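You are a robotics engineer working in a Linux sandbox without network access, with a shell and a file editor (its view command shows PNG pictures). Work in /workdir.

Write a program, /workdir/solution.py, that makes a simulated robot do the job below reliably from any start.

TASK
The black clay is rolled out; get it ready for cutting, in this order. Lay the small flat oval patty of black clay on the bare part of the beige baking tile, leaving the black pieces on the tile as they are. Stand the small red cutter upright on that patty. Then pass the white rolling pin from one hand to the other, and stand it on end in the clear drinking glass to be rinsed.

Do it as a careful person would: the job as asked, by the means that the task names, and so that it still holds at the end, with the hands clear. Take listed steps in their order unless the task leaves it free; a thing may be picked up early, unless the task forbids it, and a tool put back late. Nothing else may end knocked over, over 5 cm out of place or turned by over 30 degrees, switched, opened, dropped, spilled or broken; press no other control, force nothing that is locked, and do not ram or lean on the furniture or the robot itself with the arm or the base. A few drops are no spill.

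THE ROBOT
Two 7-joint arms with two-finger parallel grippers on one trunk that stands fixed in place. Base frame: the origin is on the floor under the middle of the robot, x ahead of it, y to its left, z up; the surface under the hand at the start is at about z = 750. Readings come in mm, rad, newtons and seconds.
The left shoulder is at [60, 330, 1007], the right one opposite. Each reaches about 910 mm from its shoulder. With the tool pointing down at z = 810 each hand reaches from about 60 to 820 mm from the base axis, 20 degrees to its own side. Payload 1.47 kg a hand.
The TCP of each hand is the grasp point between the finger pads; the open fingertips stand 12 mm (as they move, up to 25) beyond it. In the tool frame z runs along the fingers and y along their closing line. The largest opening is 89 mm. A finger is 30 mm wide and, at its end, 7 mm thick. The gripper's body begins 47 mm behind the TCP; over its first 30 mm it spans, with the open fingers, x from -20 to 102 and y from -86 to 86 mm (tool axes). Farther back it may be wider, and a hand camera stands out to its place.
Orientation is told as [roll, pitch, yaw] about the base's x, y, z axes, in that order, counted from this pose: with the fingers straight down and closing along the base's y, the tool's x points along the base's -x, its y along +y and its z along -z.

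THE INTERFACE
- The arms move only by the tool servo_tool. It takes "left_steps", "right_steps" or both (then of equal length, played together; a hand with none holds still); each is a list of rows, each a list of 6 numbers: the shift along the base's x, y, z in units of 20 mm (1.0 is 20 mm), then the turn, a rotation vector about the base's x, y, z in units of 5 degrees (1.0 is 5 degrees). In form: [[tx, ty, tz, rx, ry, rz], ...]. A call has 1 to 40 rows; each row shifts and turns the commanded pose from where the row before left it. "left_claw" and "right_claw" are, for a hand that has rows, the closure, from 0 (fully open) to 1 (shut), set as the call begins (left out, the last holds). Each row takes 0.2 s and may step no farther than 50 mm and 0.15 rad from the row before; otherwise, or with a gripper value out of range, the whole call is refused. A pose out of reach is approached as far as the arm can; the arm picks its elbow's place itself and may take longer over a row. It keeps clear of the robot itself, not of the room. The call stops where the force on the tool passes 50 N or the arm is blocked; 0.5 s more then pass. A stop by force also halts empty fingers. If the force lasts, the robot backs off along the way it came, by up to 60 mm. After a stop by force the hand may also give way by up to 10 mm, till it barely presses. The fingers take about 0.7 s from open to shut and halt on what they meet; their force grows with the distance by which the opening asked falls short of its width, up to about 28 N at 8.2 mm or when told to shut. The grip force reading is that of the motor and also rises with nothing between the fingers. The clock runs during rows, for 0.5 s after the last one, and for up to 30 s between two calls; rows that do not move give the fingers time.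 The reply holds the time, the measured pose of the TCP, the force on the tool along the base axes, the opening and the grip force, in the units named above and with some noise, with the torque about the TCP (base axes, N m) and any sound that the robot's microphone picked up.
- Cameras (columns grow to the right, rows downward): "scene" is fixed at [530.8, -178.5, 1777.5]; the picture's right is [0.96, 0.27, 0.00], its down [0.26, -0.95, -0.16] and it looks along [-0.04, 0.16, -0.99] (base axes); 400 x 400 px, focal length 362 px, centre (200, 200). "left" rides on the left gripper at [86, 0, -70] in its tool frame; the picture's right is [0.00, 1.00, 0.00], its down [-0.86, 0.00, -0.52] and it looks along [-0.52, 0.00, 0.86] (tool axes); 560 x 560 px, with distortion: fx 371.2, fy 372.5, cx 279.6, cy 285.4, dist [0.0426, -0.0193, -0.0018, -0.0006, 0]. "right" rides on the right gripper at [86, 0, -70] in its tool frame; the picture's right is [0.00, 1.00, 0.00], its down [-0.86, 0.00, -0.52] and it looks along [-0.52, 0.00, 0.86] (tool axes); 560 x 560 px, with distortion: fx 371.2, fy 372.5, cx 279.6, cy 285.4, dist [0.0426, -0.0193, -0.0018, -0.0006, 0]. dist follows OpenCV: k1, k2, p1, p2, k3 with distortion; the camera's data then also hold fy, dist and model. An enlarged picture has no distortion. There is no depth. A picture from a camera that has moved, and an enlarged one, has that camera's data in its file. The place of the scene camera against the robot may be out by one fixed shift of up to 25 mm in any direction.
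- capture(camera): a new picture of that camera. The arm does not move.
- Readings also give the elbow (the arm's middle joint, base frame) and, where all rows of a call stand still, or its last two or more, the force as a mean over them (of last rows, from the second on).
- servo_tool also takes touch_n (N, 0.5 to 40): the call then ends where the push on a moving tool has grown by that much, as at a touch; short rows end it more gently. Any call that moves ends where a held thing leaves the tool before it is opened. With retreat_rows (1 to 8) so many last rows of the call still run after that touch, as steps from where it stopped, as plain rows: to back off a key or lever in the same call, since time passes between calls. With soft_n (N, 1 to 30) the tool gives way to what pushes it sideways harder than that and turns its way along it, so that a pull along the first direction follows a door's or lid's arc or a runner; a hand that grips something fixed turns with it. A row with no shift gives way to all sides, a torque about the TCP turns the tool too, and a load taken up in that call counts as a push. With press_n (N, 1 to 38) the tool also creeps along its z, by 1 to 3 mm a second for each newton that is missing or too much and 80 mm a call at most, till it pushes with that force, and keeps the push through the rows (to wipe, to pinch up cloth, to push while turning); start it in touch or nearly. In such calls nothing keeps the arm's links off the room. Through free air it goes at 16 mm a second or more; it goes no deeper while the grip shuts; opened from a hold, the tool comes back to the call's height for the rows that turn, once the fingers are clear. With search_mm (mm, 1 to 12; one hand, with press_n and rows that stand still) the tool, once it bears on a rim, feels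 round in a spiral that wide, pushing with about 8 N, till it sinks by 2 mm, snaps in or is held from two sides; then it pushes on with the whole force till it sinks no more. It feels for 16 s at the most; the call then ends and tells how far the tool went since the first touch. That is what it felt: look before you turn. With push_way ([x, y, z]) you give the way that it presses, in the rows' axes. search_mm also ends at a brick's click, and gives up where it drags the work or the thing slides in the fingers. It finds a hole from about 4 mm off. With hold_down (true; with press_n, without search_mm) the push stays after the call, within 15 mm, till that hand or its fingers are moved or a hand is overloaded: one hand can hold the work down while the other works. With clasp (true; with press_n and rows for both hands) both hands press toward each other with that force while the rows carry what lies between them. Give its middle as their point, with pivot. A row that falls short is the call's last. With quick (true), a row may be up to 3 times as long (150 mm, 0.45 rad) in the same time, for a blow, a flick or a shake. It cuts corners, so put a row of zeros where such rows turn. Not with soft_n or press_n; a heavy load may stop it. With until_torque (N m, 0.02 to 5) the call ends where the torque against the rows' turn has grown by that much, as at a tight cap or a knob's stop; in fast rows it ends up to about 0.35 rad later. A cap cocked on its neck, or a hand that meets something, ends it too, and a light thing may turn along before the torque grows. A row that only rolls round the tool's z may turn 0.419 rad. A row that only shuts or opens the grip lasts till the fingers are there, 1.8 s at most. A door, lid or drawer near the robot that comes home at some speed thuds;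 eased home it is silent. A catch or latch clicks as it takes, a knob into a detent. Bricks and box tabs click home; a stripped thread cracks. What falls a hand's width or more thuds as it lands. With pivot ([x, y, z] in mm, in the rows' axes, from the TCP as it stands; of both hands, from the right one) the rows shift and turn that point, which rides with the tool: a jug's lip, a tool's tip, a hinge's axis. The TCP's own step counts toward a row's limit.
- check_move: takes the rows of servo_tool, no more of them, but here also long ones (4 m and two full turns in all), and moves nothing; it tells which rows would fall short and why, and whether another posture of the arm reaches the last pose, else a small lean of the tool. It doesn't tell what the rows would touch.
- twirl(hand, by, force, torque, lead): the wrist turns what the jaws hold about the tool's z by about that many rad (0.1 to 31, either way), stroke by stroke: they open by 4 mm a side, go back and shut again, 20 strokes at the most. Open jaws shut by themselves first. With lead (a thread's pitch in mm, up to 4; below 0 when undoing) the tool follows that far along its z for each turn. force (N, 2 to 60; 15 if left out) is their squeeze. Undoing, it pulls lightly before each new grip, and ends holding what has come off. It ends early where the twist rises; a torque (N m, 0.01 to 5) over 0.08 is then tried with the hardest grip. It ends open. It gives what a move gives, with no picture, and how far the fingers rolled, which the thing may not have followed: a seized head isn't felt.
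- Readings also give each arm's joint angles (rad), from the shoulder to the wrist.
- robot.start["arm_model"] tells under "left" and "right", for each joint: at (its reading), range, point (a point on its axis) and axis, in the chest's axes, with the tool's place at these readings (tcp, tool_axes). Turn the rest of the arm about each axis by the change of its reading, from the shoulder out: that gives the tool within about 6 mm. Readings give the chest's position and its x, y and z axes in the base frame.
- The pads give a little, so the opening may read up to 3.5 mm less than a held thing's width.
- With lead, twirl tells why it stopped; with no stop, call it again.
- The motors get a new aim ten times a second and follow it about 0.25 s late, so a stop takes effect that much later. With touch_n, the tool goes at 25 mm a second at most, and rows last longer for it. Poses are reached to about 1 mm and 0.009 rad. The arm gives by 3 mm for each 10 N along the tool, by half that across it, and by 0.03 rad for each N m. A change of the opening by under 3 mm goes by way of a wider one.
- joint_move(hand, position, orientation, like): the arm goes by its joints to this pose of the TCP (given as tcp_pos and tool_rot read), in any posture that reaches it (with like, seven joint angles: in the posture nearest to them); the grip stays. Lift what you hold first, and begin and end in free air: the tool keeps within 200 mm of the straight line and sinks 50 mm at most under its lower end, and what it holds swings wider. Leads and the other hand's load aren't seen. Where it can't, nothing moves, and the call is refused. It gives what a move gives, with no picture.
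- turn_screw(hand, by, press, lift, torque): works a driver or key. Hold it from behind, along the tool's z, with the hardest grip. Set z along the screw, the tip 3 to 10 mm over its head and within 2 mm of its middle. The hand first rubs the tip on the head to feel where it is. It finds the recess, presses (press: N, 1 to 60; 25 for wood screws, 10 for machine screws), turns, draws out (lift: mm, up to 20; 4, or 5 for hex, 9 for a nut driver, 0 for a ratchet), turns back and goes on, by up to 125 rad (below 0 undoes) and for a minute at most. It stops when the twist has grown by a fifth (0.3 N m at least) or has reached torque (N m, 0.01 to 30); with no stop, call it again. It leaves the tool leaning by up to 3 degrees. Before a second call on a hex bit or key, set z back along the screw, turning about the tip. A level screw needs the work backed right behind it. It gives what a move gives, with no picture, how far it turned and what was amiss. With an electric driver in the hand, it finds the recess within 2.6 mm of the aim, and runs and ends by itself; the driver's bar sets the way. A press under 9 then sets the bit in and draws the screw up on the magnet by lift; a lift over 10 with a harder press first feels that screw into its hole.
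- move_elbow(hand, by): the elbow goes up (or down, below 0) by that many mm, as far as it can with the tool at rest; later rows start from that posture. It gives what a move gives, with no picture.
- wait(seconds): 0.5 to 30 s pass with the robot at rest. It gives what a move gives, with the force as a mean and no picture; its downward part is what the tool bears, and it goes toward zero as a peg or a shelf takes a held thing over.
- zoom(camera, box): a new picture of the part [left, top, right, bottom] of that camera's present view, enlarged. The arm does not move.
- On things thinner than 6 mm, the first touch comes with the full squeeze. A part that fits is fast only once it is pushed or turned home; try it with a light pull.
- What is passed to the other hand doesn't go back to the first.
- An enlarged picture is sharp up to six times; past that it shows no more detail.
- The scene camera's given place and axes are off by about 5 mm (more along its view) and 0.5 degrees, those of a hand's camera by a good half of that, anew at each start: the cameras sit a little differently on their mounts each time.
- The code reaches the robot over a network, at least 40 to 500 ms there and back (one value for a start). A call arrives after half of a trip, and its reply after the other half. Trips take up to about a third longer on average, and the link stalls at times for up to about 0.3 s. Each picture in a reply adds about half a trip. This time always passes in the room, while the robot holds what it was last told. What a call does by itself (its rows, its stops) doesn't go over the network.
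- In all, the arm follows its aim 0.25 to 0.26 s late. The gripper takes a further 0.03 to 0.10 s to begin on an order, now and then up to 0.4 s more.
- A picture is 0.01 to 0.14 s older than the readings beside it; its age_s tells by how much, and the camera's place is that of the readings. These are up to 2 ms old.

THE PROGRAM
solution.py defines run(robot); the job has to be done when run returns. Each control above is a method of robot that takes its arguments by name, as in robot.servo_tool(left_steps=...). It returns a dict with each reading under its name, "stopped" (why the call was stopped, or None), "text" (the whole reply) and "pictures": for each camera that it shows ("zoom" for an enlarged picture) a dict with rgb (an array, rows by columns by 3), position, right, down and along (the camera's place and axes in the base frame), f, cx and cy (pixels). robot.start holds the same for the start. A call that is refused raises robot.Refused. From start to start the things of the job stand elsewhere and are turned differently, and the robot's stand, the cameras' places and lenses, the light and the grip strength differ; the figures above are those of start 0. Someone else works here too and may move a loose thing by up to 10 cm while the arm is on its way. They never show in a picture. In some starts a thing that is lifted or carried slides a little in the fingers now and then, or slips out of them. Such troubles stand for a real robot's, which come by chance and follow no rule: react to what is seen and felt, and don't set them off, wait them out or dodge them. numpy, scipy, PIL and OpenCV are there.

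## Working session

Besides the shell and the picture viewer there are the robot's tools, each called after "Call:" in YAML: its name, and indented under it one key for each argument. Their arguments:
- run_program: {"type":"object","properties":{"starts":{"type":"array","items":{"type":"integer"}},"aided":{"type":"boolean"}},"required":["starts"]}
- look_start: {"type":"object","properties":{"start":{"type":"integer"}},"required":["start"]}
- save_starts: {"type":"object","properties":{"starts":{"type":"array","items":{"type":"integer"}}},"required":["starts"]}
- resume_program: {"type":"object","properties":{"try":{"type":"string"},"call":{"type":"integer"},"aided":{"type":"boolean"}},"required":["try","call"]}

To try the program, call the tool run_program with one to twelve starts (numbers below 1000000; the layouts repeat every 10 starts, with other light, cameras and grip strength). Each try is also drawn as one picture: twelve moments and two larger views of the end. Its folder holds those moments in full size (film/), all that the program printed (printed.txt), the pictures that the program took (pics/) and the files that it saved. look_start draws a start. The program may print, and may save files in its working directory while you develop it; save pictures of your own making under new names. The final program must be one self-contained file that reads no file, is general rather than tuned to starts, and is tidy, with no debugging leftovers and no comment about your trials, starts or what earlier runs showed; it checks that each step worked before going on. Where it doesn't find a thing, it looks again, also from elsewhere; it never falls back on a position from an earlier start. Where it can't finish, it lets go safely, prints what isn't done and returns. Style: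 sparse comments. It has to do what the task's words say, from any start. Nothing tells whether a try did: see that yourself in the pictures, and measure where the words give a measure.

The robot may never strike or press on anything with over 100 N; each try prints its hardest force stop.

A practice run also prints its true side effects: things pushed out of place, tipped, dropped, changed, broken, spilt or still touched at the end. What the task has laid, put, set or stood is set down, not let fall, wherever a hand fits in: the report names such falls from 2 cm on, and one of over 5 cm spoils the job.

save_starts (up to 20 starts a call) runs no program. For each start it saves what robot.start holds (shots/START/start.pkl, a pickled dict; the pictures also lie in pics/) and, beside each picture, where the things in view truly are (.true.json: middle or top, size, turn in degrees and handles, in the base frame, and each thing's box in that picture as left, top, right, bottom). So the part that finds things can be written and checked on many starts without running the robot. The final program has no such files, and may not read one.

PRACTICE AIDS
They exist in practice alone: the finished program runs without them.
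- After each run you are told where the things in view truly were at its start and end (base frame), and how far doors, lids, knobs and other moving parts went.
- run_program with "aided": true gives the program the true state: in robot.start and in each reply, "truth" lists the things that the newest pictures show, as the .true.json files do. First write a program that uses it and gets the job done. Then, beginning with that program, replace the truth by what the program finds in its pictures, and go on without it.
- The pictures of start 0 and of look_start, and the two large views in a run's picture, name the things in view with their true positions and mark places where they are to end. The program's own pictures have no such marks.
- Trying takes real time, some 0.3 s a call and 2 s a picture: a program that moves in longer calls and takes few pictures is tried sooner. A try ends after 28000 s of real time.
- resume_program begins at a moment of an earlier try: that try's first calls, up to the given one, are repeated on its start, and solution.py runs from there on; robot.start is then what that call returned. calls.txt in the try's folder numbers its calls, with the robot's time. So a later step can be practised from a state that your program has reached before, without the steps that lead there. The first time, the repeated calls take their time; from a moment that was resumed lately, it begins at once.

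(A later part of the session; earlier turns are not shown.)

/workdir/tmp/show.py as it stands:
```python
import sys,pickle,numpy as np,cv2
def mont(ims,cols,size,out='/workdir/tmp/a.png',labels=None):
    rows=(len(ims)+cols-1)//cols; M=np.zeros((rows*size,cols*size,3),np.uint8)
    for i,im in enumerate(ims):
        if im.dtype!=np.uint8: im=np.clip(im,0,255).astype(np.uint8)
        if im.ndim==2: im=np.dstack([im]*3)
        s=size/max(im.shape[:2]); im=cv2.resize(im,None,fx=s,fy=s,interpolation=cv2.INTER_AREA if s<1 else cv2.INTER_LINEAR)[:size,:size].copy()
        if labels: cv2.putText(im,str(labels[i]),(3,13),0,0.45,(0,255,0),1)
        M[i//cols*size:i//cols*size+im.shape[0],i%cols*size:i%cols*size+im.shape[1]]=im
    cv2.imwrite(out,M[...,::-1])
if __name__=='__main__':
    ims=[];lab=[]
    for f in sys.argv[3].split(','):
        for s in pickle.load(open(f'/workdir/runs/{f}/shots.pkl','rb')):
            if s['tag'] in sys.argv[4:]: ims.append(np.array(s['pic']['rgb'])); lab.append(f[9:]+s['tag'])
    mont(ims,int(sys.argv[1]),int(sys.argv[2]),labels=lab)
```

View /workdir/tmp/a.png

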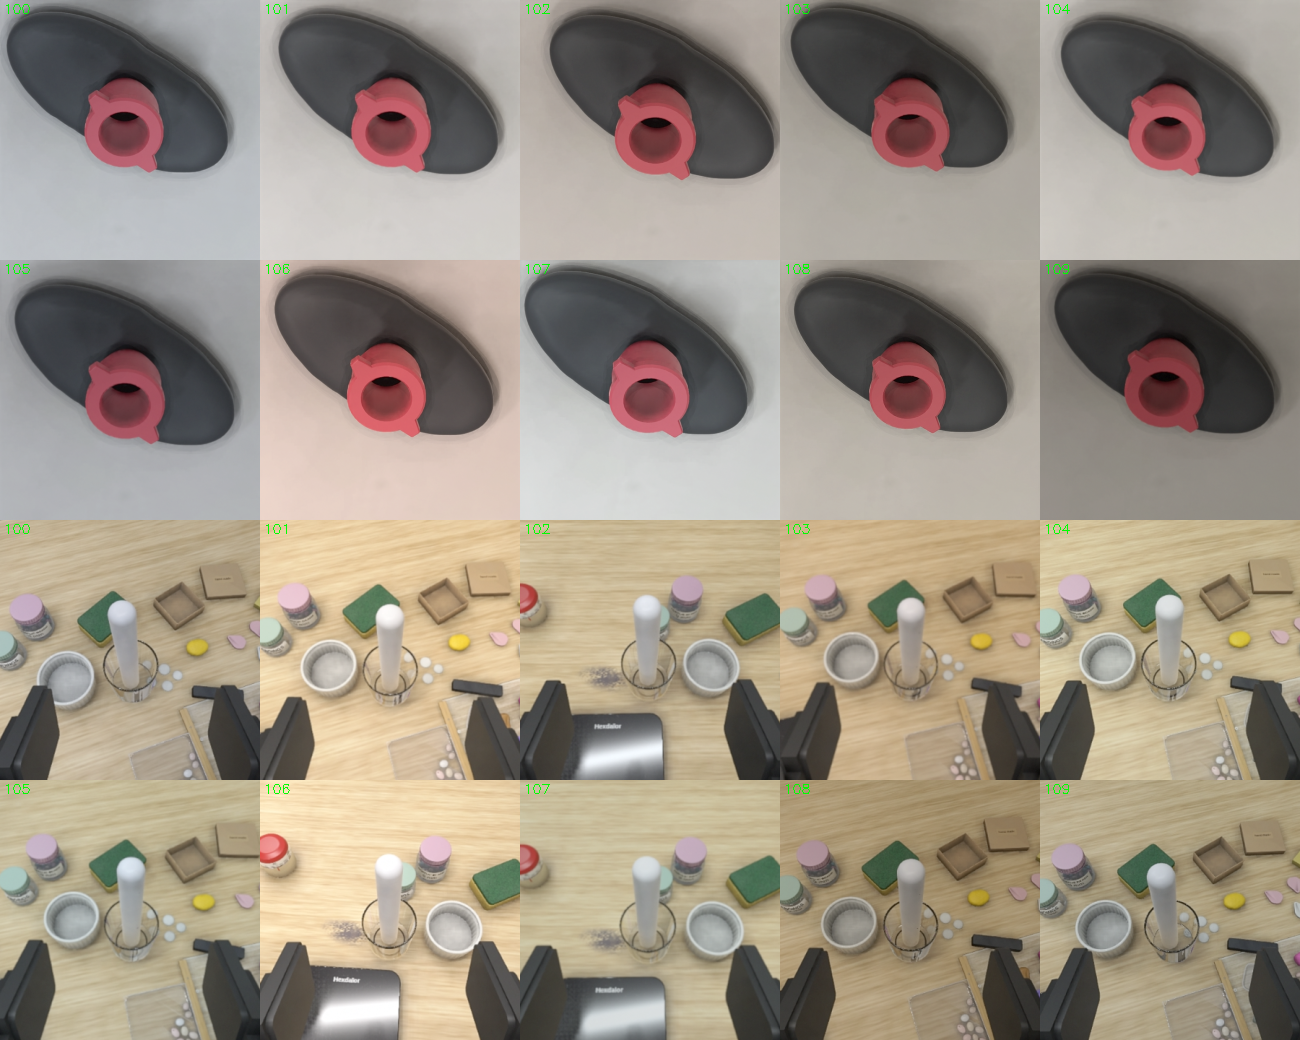

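View /workdir/runs/031_start109/film.png

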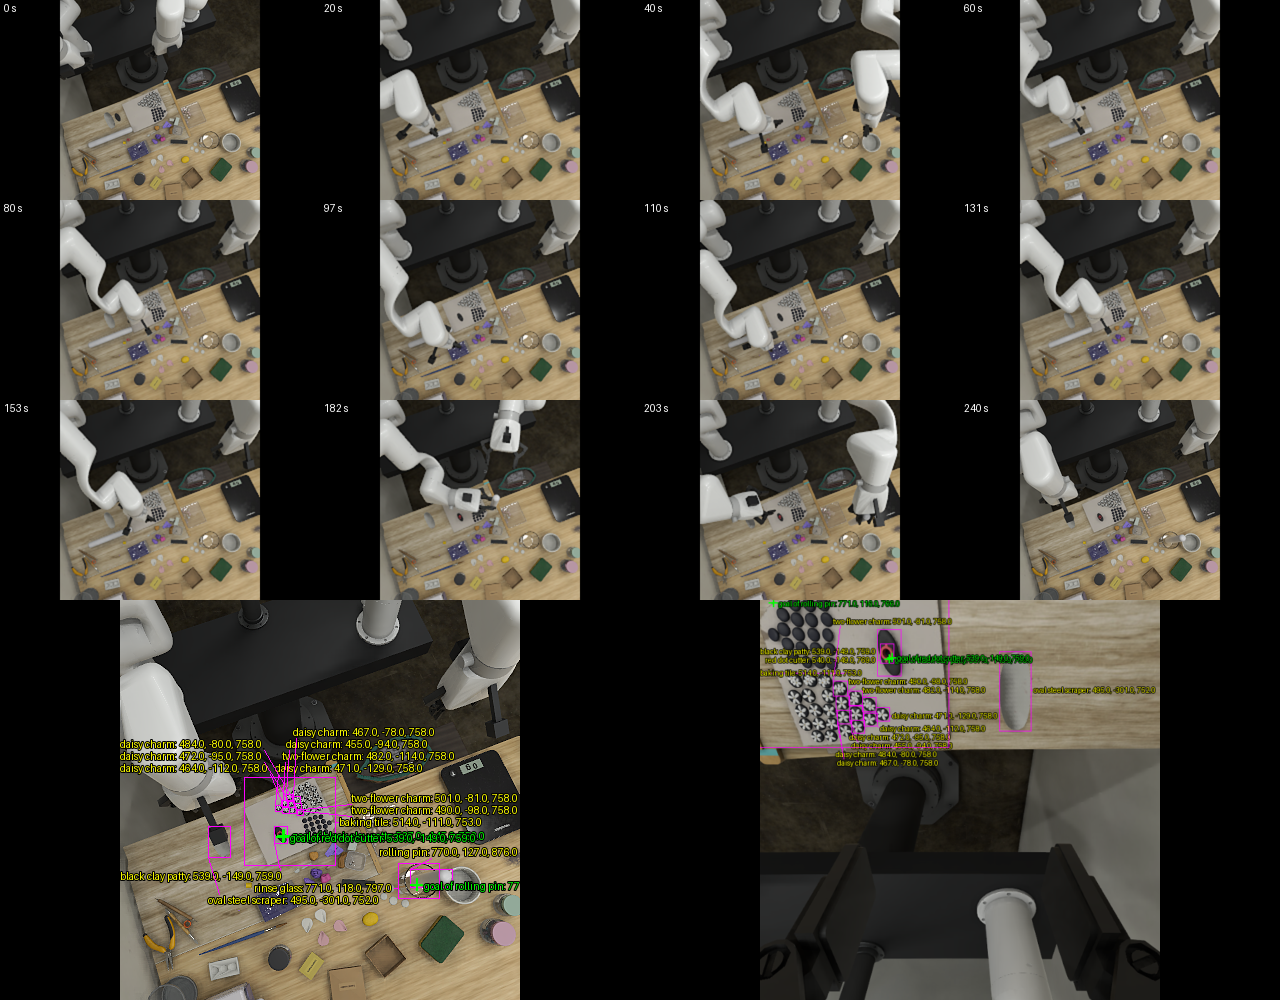

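Call:
run_program:
  starts: [7310,48211,90352,123453,250014,333335,481766,560987,674128,799999,815203,942876]

```text
start 7310: the program ran to its end; ended at 236 s after 166 calls; force stops 0; side effects: none; picture: runs/032_start7310/film.png
truly, at the start (base frame, mm): black clay patty middle [396.0, -257.0, 753.0]; baking tile top [437.0, -145.0, 756.0], turned -90.0 degrees; red dot cutter middle [524.0, -243.0, 756.0], turned -90.0 degrees; rolling pin middle [480.0, -320.0, 764.0], turned -90.0 degrees; rinse glass middle [690.0, 120.0, 797.0], turned -179.0 degrees; oval steel scraper middle [395.0, -301.0, 752.0], turned 8.0 degrees; large white clay block middle [527.0, 18.0, 762.0]; plain black clay disc middle [456.0, -20.0, 758.0]; plain black clay disc middle [461.0, -34.0, 758.0]; plain black clay disc middle [447.0, -34.0, 758.0]; plain black clay disc middle [474.0, -38.0, 758.0]; plain black clay disc middle [433.0, -35.0, 758.0]; small white clay block middle [511.0, -3.0, 756.0]; plain black clay disc middle [456.0, -49.0, 758.0]; two-flower charm middle [409.0, -29.0, 758.0], turned -160.0 degrees; plain black clay disc middle [443.0, -48.0, 758.0]
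truly, at the end (base frame, mm): black clay patty middle [441.0, -149.0, 759.0]; baking tile top [437.0, -145.0, 756.0], turned -90.0 degrees; red dot cutter middle [441.0, -149.0, 769.0], turned 10.0 degrees; rolling pin middle [692.0, 126.0, 876.0], turned -101.0 degrees; rinse glass middle [690.0, 120.0, 797.0], turned -179.0 degrees; dark purple clay offcut middle [586.0, -203.0, 775.0]; yellow dot cutter middle [531.0, -266.0, 756.0], turned -105.0 degrees; wrapped purple clay block middle [592.0, -211.0, 760.0], turned -86.0 degrees; oval steel scraper middle [395.0, -301.0, 752.0], turned 8.0 degrees; white clay offcut middle [540.0, -141.0, 754.0]; daisy charm middle [371.0, -129.0, 758.0], turned -90.0 degrees; baking tile middle [414.0, -111.0, 753.0], turned -90.0 degrees; two-flower charm middle [382.0, -114.0, 758.0], turned -150.0 degrees; plain black clay disc middle [470.0, -84.0, 758.0]; plain black clay disc middle [484.0, -84.0, 758.0]; white clay strip middle [537.0, -113.0, 752.0]
truly, parts that move: clay scale tare button slides from 0 (shut) to 2 (open) mm: -0 at the start, -0 to -0 on the way, -0 at the end
Done.

start 48211: the program ran to its end; ended at 257 s after 167 calls; force stops 0; side effects: none; picture: runs/032_start48211/film.png
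truly, at the start (base frame, mm): black clay patty middle [496.0, -257.0, 753.0]; baking tile top [537.0, -145.0, 756.0], turned -90.0 degrees; red dot cutter middle [624.0, -243.0, 756.0], turned -90.0 degrees; rolling pin middle [581.0, -344.0, 764.0], turned 1.0 degrees; rinse glass middle [770.0, 130.0, 796.0], turned -90.0 degrees; oval steel scraper middle [495.0, -301.0, 752.0], turned 8.0 degrees; daisy charm middle [456.0, -25.0, 758.0], turned -90.0 degrees; daisy charm middle [441.0, -37.0, 758.0], turned -90.0 degrees; daisy charm middle [474.0, -26.0, 758.0], turned -90.0 degrees; daisy charm middle [457.0, -44.0, 758.0], turned -90.0 degrees; daisy charm middle [442.0, -55.0, 758.0], turned -90.0 degrees; daisy charm middle [491.0, -23.0, 758.0], turned -90.0 degrees; daisy charm middle [475.0, -44.0, 758.0], turned -90.0 degrees; daisy charm middle [458.0, -61.0, 758.0], turned -90.0 degrees; daisy charm middle [492.0, -40.0, 758.0], turned -90.0 degrees; two-flower charm middle [509.0, -29.0, 758.0], turned -160.0 degrees
truly, at the end (base frame, mm): black clay patty middle [539.0, -149.0, 759.0]; baking tile top [537.0, -145.0, 756.0], turned -90.0 degrees; red dot cutter middle [539.0, -148.0, 769.0], turned 10.0 degrees; rolling pin middle [770.0, 129.0, 874.0], turned -26.0 degrees; rinse glass middle [770.0, 130.0, 796.0], turned -90.0 degrees; oval steel scraper middle [495.0, -301.0, 752.0], turned 8.0 degrees; daisy charm middle [471.0, -129.0, 758.0], turned -90.0 degrees; two-flower charm middle [482.0, -114.0, 758.0], turned -150.0 degrees; daisy charm middle [464.0, -112.0, 758.0], turned -90.0 degrees; two-flower charm middle [490.0, -98.0, 758.0], turned -60.0 degrees; daisy charm middle [472.0, -95.0, 758.0], turned -90.0 degrees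; daisy charm middle [455.0, -94.0, 758.0], turned -90.0 degrees; baking tile middle [514.0, -111.0, 753.0], turned -90.0 degrees; daisy charm middle [484.0, -80.0, 758.0], turned -90.0 degrees; daisy charm middle [467.0, -78.0, 758.0], turned -90.0 degrees; two-flower charm middle [501.0, -81.0, 758.0], turned -100.0 degrees
truly, parts that move: clay scale tare button slides from 0 (shut) to 2 (open) mm: -0 at the start, -0 to -0 on the way, -0 at the end; pliers handle turns from 0 (shut) to 14 (open) degrees: -0 at the start, -0 to -0 on the way, -0 at the end
Done.

start 90352: the program ran to its end; ended at 276 s after 163 calls; force stops 0; side effects: none; picture: runs/032_start90352/film.png
truly, at the start (base frame, mm): black clay patty middle [396.0, -257.0, 753.0]; baking tile top [437.0, -145.0, 756.0], turned -90.0 degrees; red dot cutter middle [524.0, -243.0, 756.0], turned -90.0 degrees; rolling pin middle [480.0, -320.0, 764.0], turned -90.0 degrees; rinse glass middle [707.0, 321.0, 796.0], turned 5.0 degrees; oval steel scraper middle [395.0, -301.0, 752.0], turned 8.0 degrees; yellow dot cutter middle [531.0, -266.0, 756.0], turned -105.0 degrees; ball stylus middle [520.0, -453.0, 755.0], turned 41.0 degrees; dark purple clay offcut middle [586.0, -203.0, 775.0]; orange ring cutter middle [562.0, -436.0, 755.0], turned -90.0 degrees; needle tool middle [556.0, -455.0, 754.0], turned 25.0 degrees; large white clay block middle [527.0, 18.0, 762.0]; wrapped purple clay block middle [592.0, -211.0, 760.0], turned -86.0 degrees; pink clay bead middle [493.0, 69.0, 753.0], turned -138.0 degrees; cream clay bead middle [501.0, 79.0, 753.0], turned 10.0 degrees; cream clay bead middle [491.0, 86.0, 753.0], turned -20.0 degrees
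truly, at the end (base frame, mm): black clay patty middle [441.0, -148.0, 759.0]; baking tile top [437.0, -145.0, 756.0], turned -90.0 degrees; red dot cutter middle [440.0, -148.0, 769.0], turned 11.0 degrees; rolling pin middle [705.0, 321.0, 874.0], turned 34.0 degrees; rinse glass middle [707.0, 321.0, 796.0], turned 5.0 degrees; dark purple clay offcut middle [586.0, -203.0, 775.0]; yellow dot cutter middle [531.0, -266.0, 756.0], turned -105.0 degrees; wrapped purple clay block middle [592.0, -211.0, 760.0], turned -86.0 degrees; oval steel scraper middle [395.0, -301.0, 752.0], turned 8.0 degrees; white clay offcut middle [540.0, -142.0, 754.0]; daisy charm middle [371.0, -129.0, 758.0], turned -90.0 degrees; baking tile middle [414.0, -111.0, 753.0], turned -90.0 degrees; two-flower charm middle [382.0, -114.0, 758.0], turned -150.0 degrees; plain black clay disc middle [470.0, -84.0, 758.0]; plain black clay disc middle [484.0, -84.0, 758.0]; white clay strip middle [537.0, -113.0, 752.0]
truly, parts that move: clay scale tare button slides from 0 (shut) to 2 (open) mm: -0 at the start, -0 to -0 on the way, -0 at the end
Done.

start 123453: the program ran to its end; ended at 254 s after 165 calls; force stops 0; side effects: none; picture: runs/032_start123453/film.png
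truly, at the start (base frame, mm): black clay patty middle [446.0, -207.0, 753.0]; baking tile top [487.0, -95.0, 756.0], turned -90.0 degrees; red dot cutter middle [574.0, -193.0, 756.0], turned -90.0 degrees; rolling pin middle [476.0, -316.0, 764.0], turned 176.0 degrees; rinse glass middle [720.0, 180.0, 796.0], turned -90.0 degrees; daisy charm middle [406.0, 25.0, 758.0], turned -90.0 degrees; daisy charm middle [391.0, 13.0, 758.0], turned -90.0 degrees; daisy charm middle [424.0, 24.0, 758.0], turned -90.0 degrees; daisy charm middle [407.0, 6.0, 758.0], turned -90.0 degrees; daisy charm middle [441.0, 27.0, 758.0], turned -90.0 degrees; daisy charm middle [392.0, -5.0, 758.0], turned -90.0 degrees; daisy charm middle [425.0, 6.0, 758.0], turned -90.0 degrees; daisy charm middle [408.0, -11.0, 758.0], turned -90.0 degrees; daisy charm middle [442.0, 10.0, 758.0], turned -90.0 degrees; daisy charm middle [425.0, -11.0, 758.0], turned -90.0 degrees; two-flower charm middle [459.0, 21.0, 758.0], turned -160.0 degrees
truly, at the end (base frame, mm): black clay patty middle [490.0, -101.0, 759.0]; baking tile top [487.0, -95.0, 756.0], turned -90.0 degrees; red dot cutter middle [490.0, -100.0, 769.0], turned 10.0 degrees; rolling pin middle [721.0, 180.0, 874.0], turned -164.0 degrees; rinse glass middle [720.0, 180.0, 796.0], turned -90.0 degrees; oval steel scraper middle [445.0, -251.0, 752.0], turned 8.0 degrees; yellow dot cutter middle [581.0, -216.0, 756.0], turned -105.0 degrees; dark purple clay offcut middle [636.0, -153.0, 775.0]; daisy charm middle [421.0, -79.0, 758.0], turned -90.0 degrees; two-flower charm middle [432.0, -64.0, 758.0], turned -150.0 degrees; daisy charm middle [414.0, -62.0, 758.0], turned -90.0 degrees; baking tile middle [464.0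, -61.0, 753.0], turned -90.0 degrees; wrapped purple clay block middle [642.0, -161.0, 760.0], turned -86.0 degrees; two-flower charm middle [440.0, -48.0, 758.0], turned -60.0 degrees; white clay offcut middle [590.0, -91.0, 754.0]; daisy charm middle [422.0, -45.0, 758.0], turned -90.0 degrees
truly, parts that move: clay scale tare button slides from 0 (shut) to 2 (open) mm: -0 at the start, -0 to -0 on the way, -0 at the end; pliers handle turns from 0 (shut) to 14 (open) degrees: -0 at the start, -0 to -0 on the way, -0 at the end
Done.

start 250014: the program ran to its end; ended at 257 s after 168 calls; force stops 0; side effects: none; picture: runs/032_start250014/film.png
truly, at the start (base frame, mm): black clay patty middle [396.0, -207.0, 753.0]; baking tile top [437.0, -95.0, 756.0], turned -90.0 degrees; red dot cutter middle [524.0, -193.0, 756.0], turned -90.0 degrees; rolling pin middle [475.0, -324.0, 764.0], turned -2.0 degrees; rinse glass middle [670.0, 180.0, 796.0], turned -90.0 degrees; daisy charm middle [341.0, 13.0, 758.0], turned -90.0 degrees; daisy charm middle [356.0, 24.0, 758.0], turned -90.0 degrees; daisy charm middle [342.0, -5.0, 758.0], turned -90.0 degrees; daisy charm middle [357.0, 6.0, 758.0], turned -90.0 degrees; daisy charm middle [374.0, 24.0, 758.0], turned -90.0 degrees; daisy charm middle [358.0, -11.0, 758.0], turned -90.0 degrees; daisy charm middle [375.0, 6.0, 758.0], turned -90.0 degrees; daisy charm middle [349.0, -27.0, 758.0], turned -90.0 degrees; daisy charm middle [375.0, -11.0, 758.0], turned -90.0 degrees; daisy charm middle [391.0, 27.0, 758.0], turned -90.0 degrees; daisy charm middle [392.0, 10.0, 758.0], turned -90.0 degrees
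truly, at the end (base frame, mm): black clay patty middle [441.0, -99.0, 759.0]; baking tile top [437.0, -95.0, 756.0], turned -90.0 degrees; red dot cutter middle [441.0, -98.0, 769.0], turned 10.0 degrees; rolling pin middle [670.0, 179.0, 874.0], turned 168.0 degrees; rinse glass middle [670.0, 180.0, 796.0], turned -90.0 degrees; yellow dot cutter middle [531.0, -216.0, 756.0], turned -105.0 degrees; dark purple clay offcut middle [586.0, -153.0, 775.0]; oval steel scraper middle [395.0, -251.0, 752.0], turned 8.0 degrees; lilac clay crumb middle [578.0, -260.0, 751.0], turned -90.0 degrees; wrapped purple clay block middle [592.0, -161.0, 760.0], turned -86.0 degrees; white clay offcut middle [540.0, -92.0, 754.0]; daisy charm middle [371.0, -79.0, 758.0], turned -90.0 degrees; resin brush middle [645.0, -270.0, 755.0], turned 88.0 degrees; orange ring cutter middle [562.0, -386.0, 755.0], turned -90.0 degrees; ball stylus middle [520.0, -403.0, 755.0], turned 41.0 degrees; baking tile middle [414.0, -61.0, 753.0], turned -90.0 degrees
truly, parts that move: clay scale tare button slides from 0 (shut) to 2 (open) mm: -0 at the start, -0 to -0 on the way, -0 at the end; UV lamp start key slides from 0 (shut) to 2 (open) mm: -0 at the start, -0 to -0 on the way, -0 at the end; pliers handle turns from 0 (shut) to 14 (open) degrees: -0 at the start, -0 to -0 on the way, -0 at the end
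Done.

start 333335: the program ran to its end; ended at 237 s after 165 calls; force stops 0; side effects: none; picture: runs/032_start333335/film.png
truly, at the start (base frame, mm): black clay patty middle [496.0, -207.0, 753.0]; baking tile top [537.0, -95.0, 756.0], turned -90.0 degrees; red dot cutter middle [624.0, -193.0, 756.0], turned -90.0 degrees; rolling pin middle [513.0, -306.0, 764.0], turned 178.0 degrees; rinse glass middle [770.0, 180.0, 796.0], turned -90.0 degrees; daisy charm middle [441.0, 13.0, 758.0], turned -90.0 degrees; daisy charm middle [456.0, 24.0, 758.0], turned -90.0 degrees; daisy charm middle [442.0, -5.0, 758.0], turned -90.0 degrees; daisy charm middle [474.0, 24.0, 758.0], turned -90.0 degrees; daisy charm middle [457.0, 6.0, 758.0], turned -90.0 degrees; daisy charm middle [491.0, 27.0, 758.0], turned -90.0 degrees; daisy charm middle [475.0, 6.0, 758.0], turned -90.0 degrees; daisy charm middle [458.0, -11.0, 758.0], turned -90.0 degrees; daisy charm middle [449.0, -27.0, 758.0], turned -90.0 degrees; daisy charm middle [492.0, 10.0, 758.0], turned -90.0 degrees; daisy charm middle [475.0, -12.0, 758.0], turned -90.0 degrees
truly, at the end (base frame, mm): black clay patty middle [541.0, -98.0, 759.0]; baking tile top [537.0, -95.0, 756.0], turned -90.0 degrees; red dot cutter middle [541.0, -98.0, 769.0], turned 12.0 degrees; rolling pin middle [768.0, 180.0, 874.0], turned -154.0 degrees; rinse glass middle [770.0, 180.0, 796.0], turned -90.0 degrees; oval steel scraper middle [495.0, -251.0, 752.0], turned 8.0 degrees; daisy charm middle [471.0, -79.0, 758.0], turned -90.0 degrees; yellow dot cutter middle [631.0, -216.0, 756.0], turned -105.0 degrees; two-flower charm middle [482.0, -64.0, 758.0], turned -150.0 degrees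; daisy charm middle [464.0, -62.0, 758.0], turned -90.0 degrees; two-flower charm middle [490.0, -48.0, 758.0], turned -60.0 degrees; baking tile middle [514.0, -61.0, 753.0], turned -90.0 degrees; daisy charm middle [472.0, -45.0, 758.0], turned -90.0 degrees; daisy charm middle [455.0, -44.0, 758.0], turned -90.0 degrees; daisy charm middle [484.0, -30.0, 758.0], turned -90.0 degrees; two-flower charm middle [501.0, -31.0, 758.0], turned -100.0 degrees
truly, parts that move: clay scale tare button slides from 0 (shut) to 2 (open) mm: -0 at the start, -0 to -0 on the way, -0 at the end; pliers handle turns from 0 (shut) to 14 (open) degrees: -0 at the start, -0 to -0 on the way, -0 at the end
Done.

start 481766: the program ran to its end; ended at 274 s after 169 calls; force stops 0; side effects: none; picture: runs/032_start481766/film.png
truly, at the start (base frame, mm): black clay patty middle [396.0, -207.0, 753.0]; baking tile top [437.0, -95.0, 756.0], turned -90.0 degrees; red dot cutter middle [524.0, -193.0, 756.0], turned -90.0 degrees; rolling pin middle [430.0, -307.0, 764.0], turned -5.0 degrees; rinse glass middle [704.0, 373.0, 796.0], turned 178.0 degrees; oval steel scraper middle [395.0, -251.0, 752.0], turned 8.0 degrees; yellow dot cutter middle [531.0, -216.0, 756.0], turned -105.0 degrees; daisy charm middle [371.0, -79.0, 758.0], turned -90.0 degrees; ball stylus middle [520.0, -403.0, 755.0], turned 41.0 degrees; two-flower charm middle [382.0, -64.0, 758.0], turned -150.0 degrees; daisy charm middle [364.0, -62.0, 758.0], turned -90.0 degrees; large white clay block middle [527.0, 68.0, 762.0]; plain black clay disc middle [456.0, 29.0, 758.0]; orange ring cutter middle [562.0, -386.0, 755.0], turned -90.0 degrees; dark purple clay offcut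 middle [586.0, -153.0, 775.0]; plain black clay disc middle [461.0, 16.0, 758.0]
truly, at the end (base frame, mm): black clay patty middle [441.0, -100.0, 759.0]; baking tile top [437.0, -95.0, 756.0], turned -90.0 degrees; red dot cutter middle [441.0, -99.0, 769.0], turned 10.0 degrees; rolling pin middle [704.0, 374.0, 874.0], turned -75.0 degrees; rinse glass middle [704.0, 373.0, 796.0], turned 178.0 degrees; yellow dot cutter middle [531.0, -216.0, 756.0], turned -105.0 degrees; dark purple clay offcut middle [586.0, -153.0, 775.0]; oval steel scraper middle [395.0, -251.0, 752.0], turned 8.0 degrees; lilac clay crumb middle [578.0, -260.0, 751.0], turned -90.0 degrees; wrapped purple clay block middle [592.0, -161.0, 760.0], turned -86.0 degrees; white clay offcut middle [540.0, -92.0, 754.0]; daisy charm middle [371.0, -79.0, 758.0], turned -90.0 degrees; resin brush middle [645.0, -270.0, 755.0], turned 88.0 degrees; orange ring cutter middle [562.0, -386.0, 755.0], turned -90.0 degrees; ball stylus middle [520.0, -403.0, 755.0], turned 41.0 degrees; baking tile middle [414.0, -61.0, 753.0], turned -90.0 degrees
truly, parts that move: clay scale tare button slides from 0 (shut) to 2 (open) mm: -0 at the start, -0 to -0 on the way, -0 at the end; UV lamp start key slides from 0 (shut) to 2 (open) mm: -0 at the start, -0 to -0 on the way, -0 at the end; pliers handle turns from 0 (shut) to 14 (open) degrees: -0 at the start, -0 to -0 on the way, -0 at the end
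Done.

start 560987: the program ran to its end; ended at 263 s after 166 calls; force stops 0; side effects: none; picture: runs/032_start560987/film.png
truly, at the start (base frame, mm): black clay patty middle [496.0, -257.0, 753.0]; baking tile top [537.0, -145.0, 756.0], turned -90.0 degrees; red dot cutter middle [624.0, -243.0, 756.0], turned -90.0 degrees; rolling pin middle [580.0, -320.0, 764.0], turned -90.0 degrees; rinse glass middle [808.0, 326.0, 796.0], turned -10.0 degrees; daisy charm middle [441.0, -37.0, 758.0], turned -90.0 degrees; daisy charm middle [456.0, -26.0, 758.0], turned -90.0 degrees; daisy charm middle [474.0, -26.0, 758.0], turned -90.0 degrees; daisy charm middle [457.0, -44.0, 758.0], turned -90.0 degrees; daisy charm middle [442.0, -55.0, 758.0], turned -90.0 degrees; daisy charm middle [491.0, -23.0, 758.0], turned -90.0 degrees; daisy charm middle [475.0, -44.0, 758.0], turned -90.0 degrees; daisy charm middle [458.0, -61.0, 758.0], turned -90.0 degrees; daisy charm middle [492.0, -40.0, 758.0], turned -90.0 degrees; daisy charm middle [449.0, -77.0, 758.0], turned -90.0 degrees; daisy charm middle [475.0, -62.0, 758.0], turned -90.0 degrees
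truly, at the end (base frame, mm): black clay patty middle [539.0, -150.0, 759.0]; baking tile top [537.0, -145.0, 756.0], turned -90.0 degrees; red dot cutter middle [539.0, -150.0, 769.0], turned 10.0 degrees; rolling pin middle [808.0, 327.0, 874.0], turned 179.0 degrees; rinse glass middle [808.0, 326.0, 796.0], turned -10.0 degrees; oval steel scraper middle [495.0, -301.0, 752.0], turned 8.0 degrees; daisy charm middle [471.0, -129.0, 758.0], turned -90.0 degrees; two-flower charm middle [482.0, -114.0, 758.0], turned -150.0 degrees; daisy charm middle [464.0, -112.0, 758.0], turned -90.0 degrees; two-flower charm middle [490.0, -98.0, 758.0], turned -60.0 degrees; daisy charm middle [472.0, -95.0, 758.0], turned -90.0 degrees; daisy charm middle [455.0, -94.0, 758.0], turned -90.0 degrees; baking tile middle [514.0, -111.0, 753.0], turned -90.0 degrees; daisy charm middle [484.0, -80.0, 758.0], turned -90.0 degrees; daisy charm middle [467.0, -78.0, 758.0], turned -90.0 degrees; two-flower charm middle [501.0, -81.0, 758.0], turned -100.0 degrees
truly, parts that move: clay scale tare button slides from 0 (shut) to 2 (open) mm: -0 at the start, -0 to -0 on the way, -0 at the end; sheeter thickness dial turns from 0 (shut) to 100 (open) degrees: 0 at the start, 0 to 0 on the way, 0 at the end
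Done.

start 674128: the program ran to its end; ended at 237 s after 169 calls; force stops 0; side effects: none; picture: runs/032_start674128/film.png
truly, at the start (base frame, mm): black clay patty middle [446.0, -257.0, 753.0]; baking tile top [487.0, -145.0, 756.0], turned -90.0 degrees; red dot cutter middle [574.0, -243.0, 756.0], turned -90.0 degrees; rolling pin middle [468.0, -343.0, 764.0], turned -180.0 degrees; rinse glass middle [720.0, 130.0, 796.0], turned -90.0 degrees; daisy charm middle [406.0, -25.0, 758.0], turned -90.0 degrees; daisy charm middle [424.0, -26.0, 758.0], turned -90.0 degrees; daisy charm middle [391.0, -37.0, 758.0], turned -90.0 degrees; daisy charm middle [441.0, -23.0, 758.0], turned -90.0 degrees; oval steel scraper middle [445.0, -301.0, 752.0], turned 8.0 degrees; daisy charm middle [407.0, -44.0, 758.0], turned -90.0 degrees; daisy charm middle [425.0, -44.0, 758.0], turned -90.0 degrees; daisy charm middle [392.0, -55.0, 758.0], turned -90.0 degrees; daisy charm middle [442.0, -40.0, 758.0], turned -90.0 degrees; two-flower charm middle [459.0, -29.0, 758.0], turned -160.0 degrees; daisy charm middle [408.0, -61.0, 758.0], turned -90.0 degrees
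truly, at the end (base frame, mm): black clay patty middle [489.0, -149.0, 759.0]; baking tile top [487.0, -145.0, 756.0], turned -90.0 degrees; red dot cutter middle [488.0, -149.0, 769.0], turned 10.0 degrees; rolling pin middle [720.0, 132.0, 874.0], turned -163.0 degrees; rinse glass middle [720.0, 130.0, 796.0], turned -90.0 degrees; oval steel scraper middle [445.0, -301.0, 752.0], turned 8.0 degrees; daisy charm middle [421.0, -129.0, 758.0], turned -90.0 degrees; yellow dot cutter middle [581.0, -266.0, 756.0], turned -105.0 degrees; two-flower charm middle [432.0, -114.0, 758.0], turned -150.0 degrees; daisy charm middle [414.0, -112.0, 758.0], turned -90.0 degrees; baking tile middle [464.0, -111.0, 753.0], turned -90.0 degrees; two-flower charm middle [440.0, -98.0, 758.0], turned -60.0 degrees; dark purple clay offcut middle [636.0, -203.0, 775.0]; daisy charm middle [422.0, -95.0, 758.0], turned -90.0 degrees; two-flower charm middle [451.0, -81.0, 758.0], turned -100.0 degrees; daisy charm middle [405.0, -94.0, 758.0], turned -90.0 degrees
truly, parts that move: clay scale tare button slides from 0 (shut) to 2 (open) mm: -0 at the start, -0 to -0 on the way, -0 at the end
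Done.

start 799999: the program ran to its end; ended at 282 s after 168 calls; force stops 0; side effects: none; picture: runs/032_start799999/film.png
truly, at the start (base frame, mm): black clay patty middle [496.0, -257.0, 753.0]; baking tile top [537.0, -145.0, 756.0], turned -90.0 degrees; red dot cutter middle [624.0, -243.0, 756.0], turned -90.0 degrees; rolling pin middle [580.0, -320.0, 764.0], turned -90.0 degrees; rinse glass middle [771.0, 119.0, 797.0], turned 178.0 degrees; daisy charm middle [456.0, -26.0, 758.0], turned -90.0 degrees; daisy charm middle [474.0, -26.0, 758.0], turned -90.0 degrees; daisy charm middle [491.0, -23.0, 758.0], turned -90.0 degrees; daisy charm middle [441.0, -37.0, 758.0], turned -90.0 degrees; daisy charm middle [457.0, -44.0, 758.0], turned -90.0 degrees; daisy charm middle [475.0, -44.0, 758.0], turned -90.0 degrees; daisy charm middle [492.0, -40.0, 758.0], turned -90.0 degrees; two-flower charm middle [509.0, -29.0, 758.0], turned -160.0 degrees; daisy charm middle [442.0, -55.0, 758.0], turned -90.0 degrees; daisy charm middle [458.0, -61.0, 758.0], turned -90.0 degrees; daisy charm middle [475.0, -62.0, 758.0], turned -90.0 degrees
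truly, at the end (base frame, mm): black clay patty middle [541.0, -149.0, 759.0]; baking tile top [537.0, -145.0, 756.0], turned -90.0 degrees; red dot cutter middle [541.0, -150.0, 769.0], turned 11.0 degrees; rolling pin middle [770.0, 126.0, 876.0], turned -81.0 degrees; rinse glass middle [771.0, 119.0, 797.0], turned 178.0 degrees; oval steel scraper middle [495.0, -301.0, 752.0], turned 8.0 degrees; daisy charm middle [471.0, -129.0, 758.0], turned -90.0 degrees; two-flower charm middle [482.0, -114.0, 758.0], turned -150.0 degrees; daisy charm middle [464.0, -112.0, 758.0], turned -90.0 degrees; two-flower charm middle [490.0, -98.0, 758.0], turned -60.0 degrees; daisy charm middle [472.0, -95.0, 758.0], turned -90.0 degrees; daisy charm middle [455.0, -94.0, 758.0], turned -90.0 degrees; baking tile middle [514.0, -111.0, 753.0], turned -90.0 degrees; daisy charm middle [484.0, -80.0, 758.0], turned -90.0 degrees; daisy charm middle [467.0, -78.0, 758.0], turned -90.0 degrees; two-flower charm middle [501.0, -81.0, 758.0], turned -100.0 degrees
truly, parts that move: clay scale tare button slides from 0 (shut) to 2 (open) mm: -0 at the start, -0 to -0 on the way, -0 at the end
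Done.

start 815203: the program ran to its end; ended at 236 s after 166 calls; force stops 0; side effects: none; picture: runs/032_start815203/film.png
truly, at the start (base frame, mm): black clay patty middle [446.0, -207.0, 753.0]; baking tile top [487.0, -95.0, 756.0], turned -90.0 degrees; red dot cutter middle [574.0, -193.0, 756.0], turned -90.0 degrees; rolling pin middle [476.0, -316.0, 764.0], turned 176.0 degrees; rinse glass middle [720.0, 180.0, 796.0], turned -90.0 degrees; oval steel scraper middle [445.0, -251.0, 752.0], turned 8.0 degrees; daisy charm middle [421.0, -79.0, 758.0], turned -90.0 degrees; daisy charm middle [414.0, -62.0, 758.0], turned -90.0 degrees; two-flower charm middle [432.0, -64.0, 758.0], turned -150.0 degrees; yellow dot cutter middle [581.0, -216.0, 756.0], turned -105.0 degrees; daisy charm middle [405.0, -44.0, 758.0], turned -90.0 degrees; daisy charm middle [422.0, -45.0, 758.0], turned -90.0 degrees; two-flower charm middle [440.0, -48.0, 758.0], turned -60.0 degrees; baking tile middle [464.0, -61.0, 753.0], turned -90.0 degrees; daisy charm middle [399.0, -27.0, 758.0], turned -90.0 degrees; daisy charm middle [417.0, -28.0, 758.0], turned -90.0 degrees
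truly, at the end (base frame, mm): black clay patty middle [489.0, -100.0, 759.0]; baking tile top [487.0, -95.0, 756.0], turned -90.0 degrees; red dot cutter middle [490.0, -100.0, 769.0], turned 10.0 degrees; rolling pin middle [721.0, 179.0, 874.0], turned 3.0 degrees; rinse glass middle [720.0, 180.0, 796.0], turned -90.0 degrees; oval steel scraper middle [445.0, -251.0, 752.0], turned 8.0 degrees; yellow dot cutter middle [581.0, -216.0, 756.0], turned -105.0 degrees; dark purple clay offcut middle [636.0, -153.0, 775.0]; daisy charm middle [421.0, -79.0, 758.0], turned -90.0 degrees; two-flower charm middle [432.0, -64.0, 758.0], turned -150.0 degrees; daisy charm middle [414.0, -62.0, 758.0], turned -90.0 degrees; baking tile middle [464.0, -61.0, 753.0], turned -90.0 degrees; wrapped purple clay block middle [642.0, -161.0, 760.0], turned -86.0 degrees; two-flower charm middle [440.0, -48.0, 758.0], turned -60.0 degrees; white clay offcut middle [590.0, -92.0, 754.0]; daisy charm middle [422.0, -45.0, 758.0], turned -90.0 degrees
truly, parts that move: clay scale tare button slides from 0 (shut) to 2 (open) mm: -0 at the start, -0 to -0 on the way, -0 at the end; pliers handle turns from 0 (shut) to 14 (open) degrees: -0 at the start, -0 to -0 on the way, -0 at the end
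Done.

start 942876: the program ran to its end; ended at 254 s after 170 calls; force stops 0; side effects: none; picture: runs/032_start942876/film.png
truly, at the start (base frame, mm): black clay patty middle [396.0, -207.0, 753.0]; baking tile top [437.0, -95.0, 756.0], turned -90.0 degrees; red dot cutter middle [524.0, -193.0, 756.0], turned -90.0 degrees; rolling pin middle [430.0, -307.0, 764.0], turned -5.0 degrees; rinse glass middle [704.0, 373.0, 796.0], turned 178.0 degrees; oval steel scraper middle [395.0, -251.0, 752.0], turned 8.0 degrees; daisy charm middle [391.0, 27.0, 758.0], turned -90.0 degrees; daisy charm middle [374.0, 24.0, 758.0], turned -90.0 degrees; daisy charm middle [356.0, 24.0, 758.0], turned -90.0 degrees; two-flower charm middle [409.0, 21.0, 758.0], turned -160.0 degrees; daisy charm middle [392.0, 10.0, 758.0], turned -90.0 degrees; daisy charm middle [375.0, 6.0, 758.0], turned -90.0 degrees; daisy charm middle [341.0, 13.0, 758.0], turned -90.0 degrees; daisy charm middle [357.0, 6.0, 758.0], turned -90.0 degrees; two-flower charm middle [411.0, 2.0, 758.0], turned -80.0 degrees; plain black clay disc middle [433.0, 15.0, 758.0]
truly, at the end (base frame, mm): black clay patty middle [441.0, -100.0, 759.0]; baking tile top [437.0, -95.0, 756.0], turned -90.0 degrees; red dot cutter middle [441.0, -100.0, 769.0], turned 11.0 degrees; rolling pin middle [705.0, 373.0, 874.0], turned -62.0 degrees; rinse glass middle [704.0, 373.0, 796.0], turned 178.0 degrees; yellow dot cutter middle [531.0, -216.0, 756.0], turned -105.0 degrees; dark purple clay offcut middle [586.0, -153.0, 775.0]; oval steel scraper middle [395.0, -251.0, 752.0], turned 8.0 degrees; lilac clay crumb middle [578.0, -260.0, 751.0], turned -90.0 degrees; wrapped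 purple clay block middle [592.0, -161.0, 760.0], turned -86.0 degrees; white clay offcut middle [540.0, -92.0, 754.0]; daisy charm middle [371.0, -79.0, 758.0], turned -90.0 degrees; resin brush middle [645.0, -270.0, 755.0], turned 88.0 degrees; orange ring cutter middle [562.0, -386.0, 755.0], turned -90.0 degrees; ball stylus middle [520.0, -403.0, 755.0], turned 41.0 degrees; baking tile middle [414.0, -61.0, 753.0], turned -90.0 degrees
truly, parts that move: clay scale tare button slides from 0 (shut) to 2 (open) mm: -0 at the start, -0 to -0 on the way, -0 at the end; UV lamp start key slides from 0 (shut) to 2 (open) mm: -0 at the start, -0 to -0 on the way, -0 at the end; pliers handle turns from 0 (shut) to 14 (open) degrees: -0 at the start, -0 to -0 on the way, -0 at the end
Done.
```

```bash
cd /workdir && cmp solution.py runs/032_start7310/solution.py && cmp solution.py final_v4.py && echo same; cat runs/032_start*/printed.txt | sort | uniq -c; grep -n "#" solution.py | cut -c1-130; cd tmp && python3 - <<'E'
import glob,numpy as np
from PIL import Image
from show import mont
ims=[];lab=[]
for kind in ('zoom','left'):
    for d in sorted(glob.glob('/workdir/runs/032_start*'),key=lambda d:int(d.split('start')[1])):
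        f=sorted(glob.glob(f'{d}/pics/*{kind}*.png'))[-1]
        a=np.array(Image.open(f).convert('RGB')).astype(float)
        if kind=='left': a=a[110:470,100:460]
        ims.append((a/255)**0.75*255); lab.append(d.split('start')[1])
mont(ims,6,220,labels=lab)
E
```

```text
same
     12 Done.
13:# Sizes of the things.
20:# The robot.
91:# ---------------------------------------------------------------- pictures
203:# ---------------------------------------------------------------- finders
509:# ---------------------------------------------------------------- hands
522:        self.source = None  # where what the hand holds can be put back
670:# ---------------------------------------------------------------- the job
673:    # Where each hand looks first: (x, y), (yaw, tilt), distance.
679:    TIPPING_GROUND = (580, -260)  # far enough out for the right hand to lean back low
688:        self.done = set()  # what the hands have carried out; the cameras confirm it
689:        self.hanging = None  # while the left hand holds the pin upright: its tilt, and the pin's foot in its axes
694:    # ---- finding things
752:    # ---- the patty
818:    # ---- the cutter
958:    # ---- the rolling pin
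1105:    # ---- the whole
```

View /workdir/tmp/a.png

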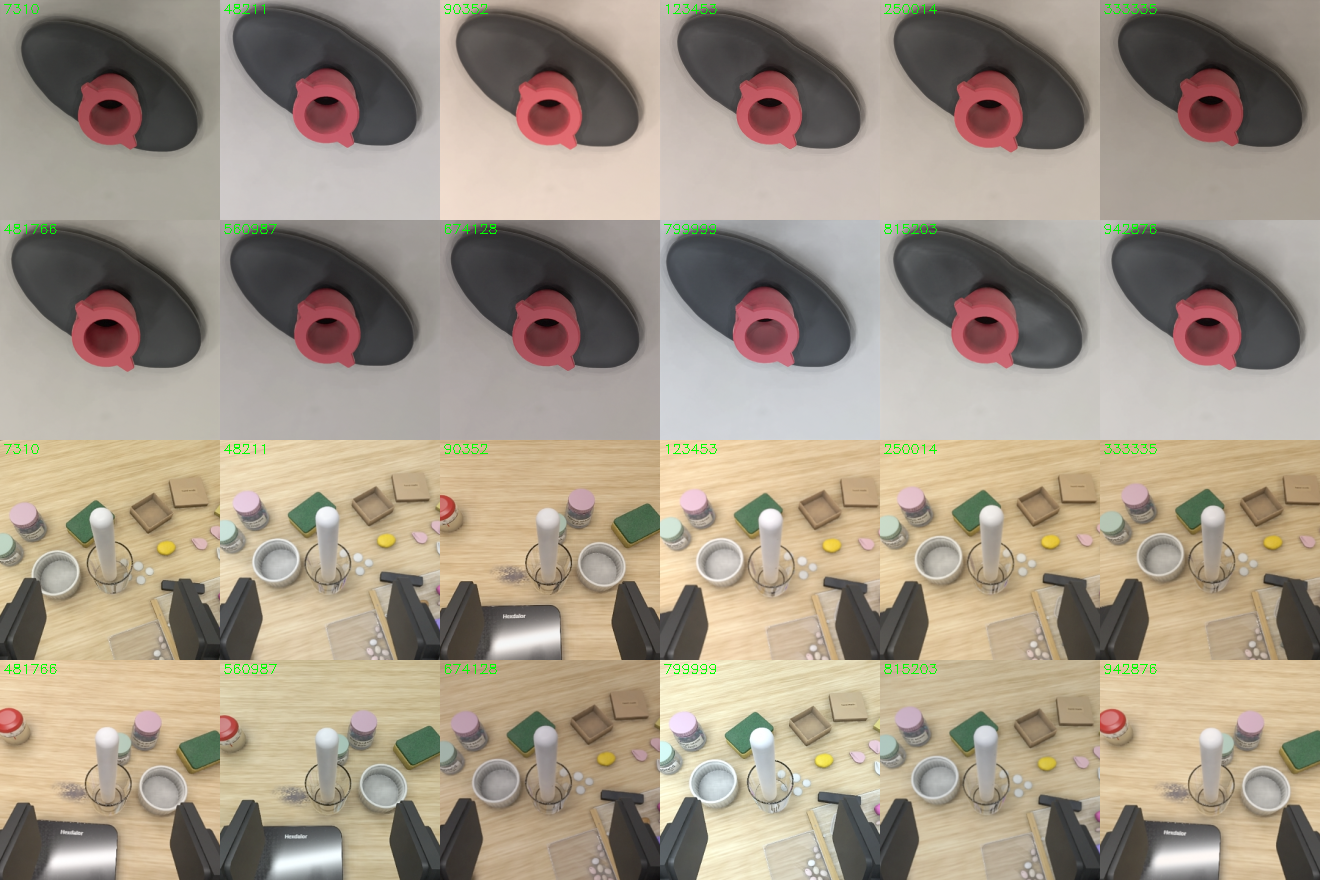

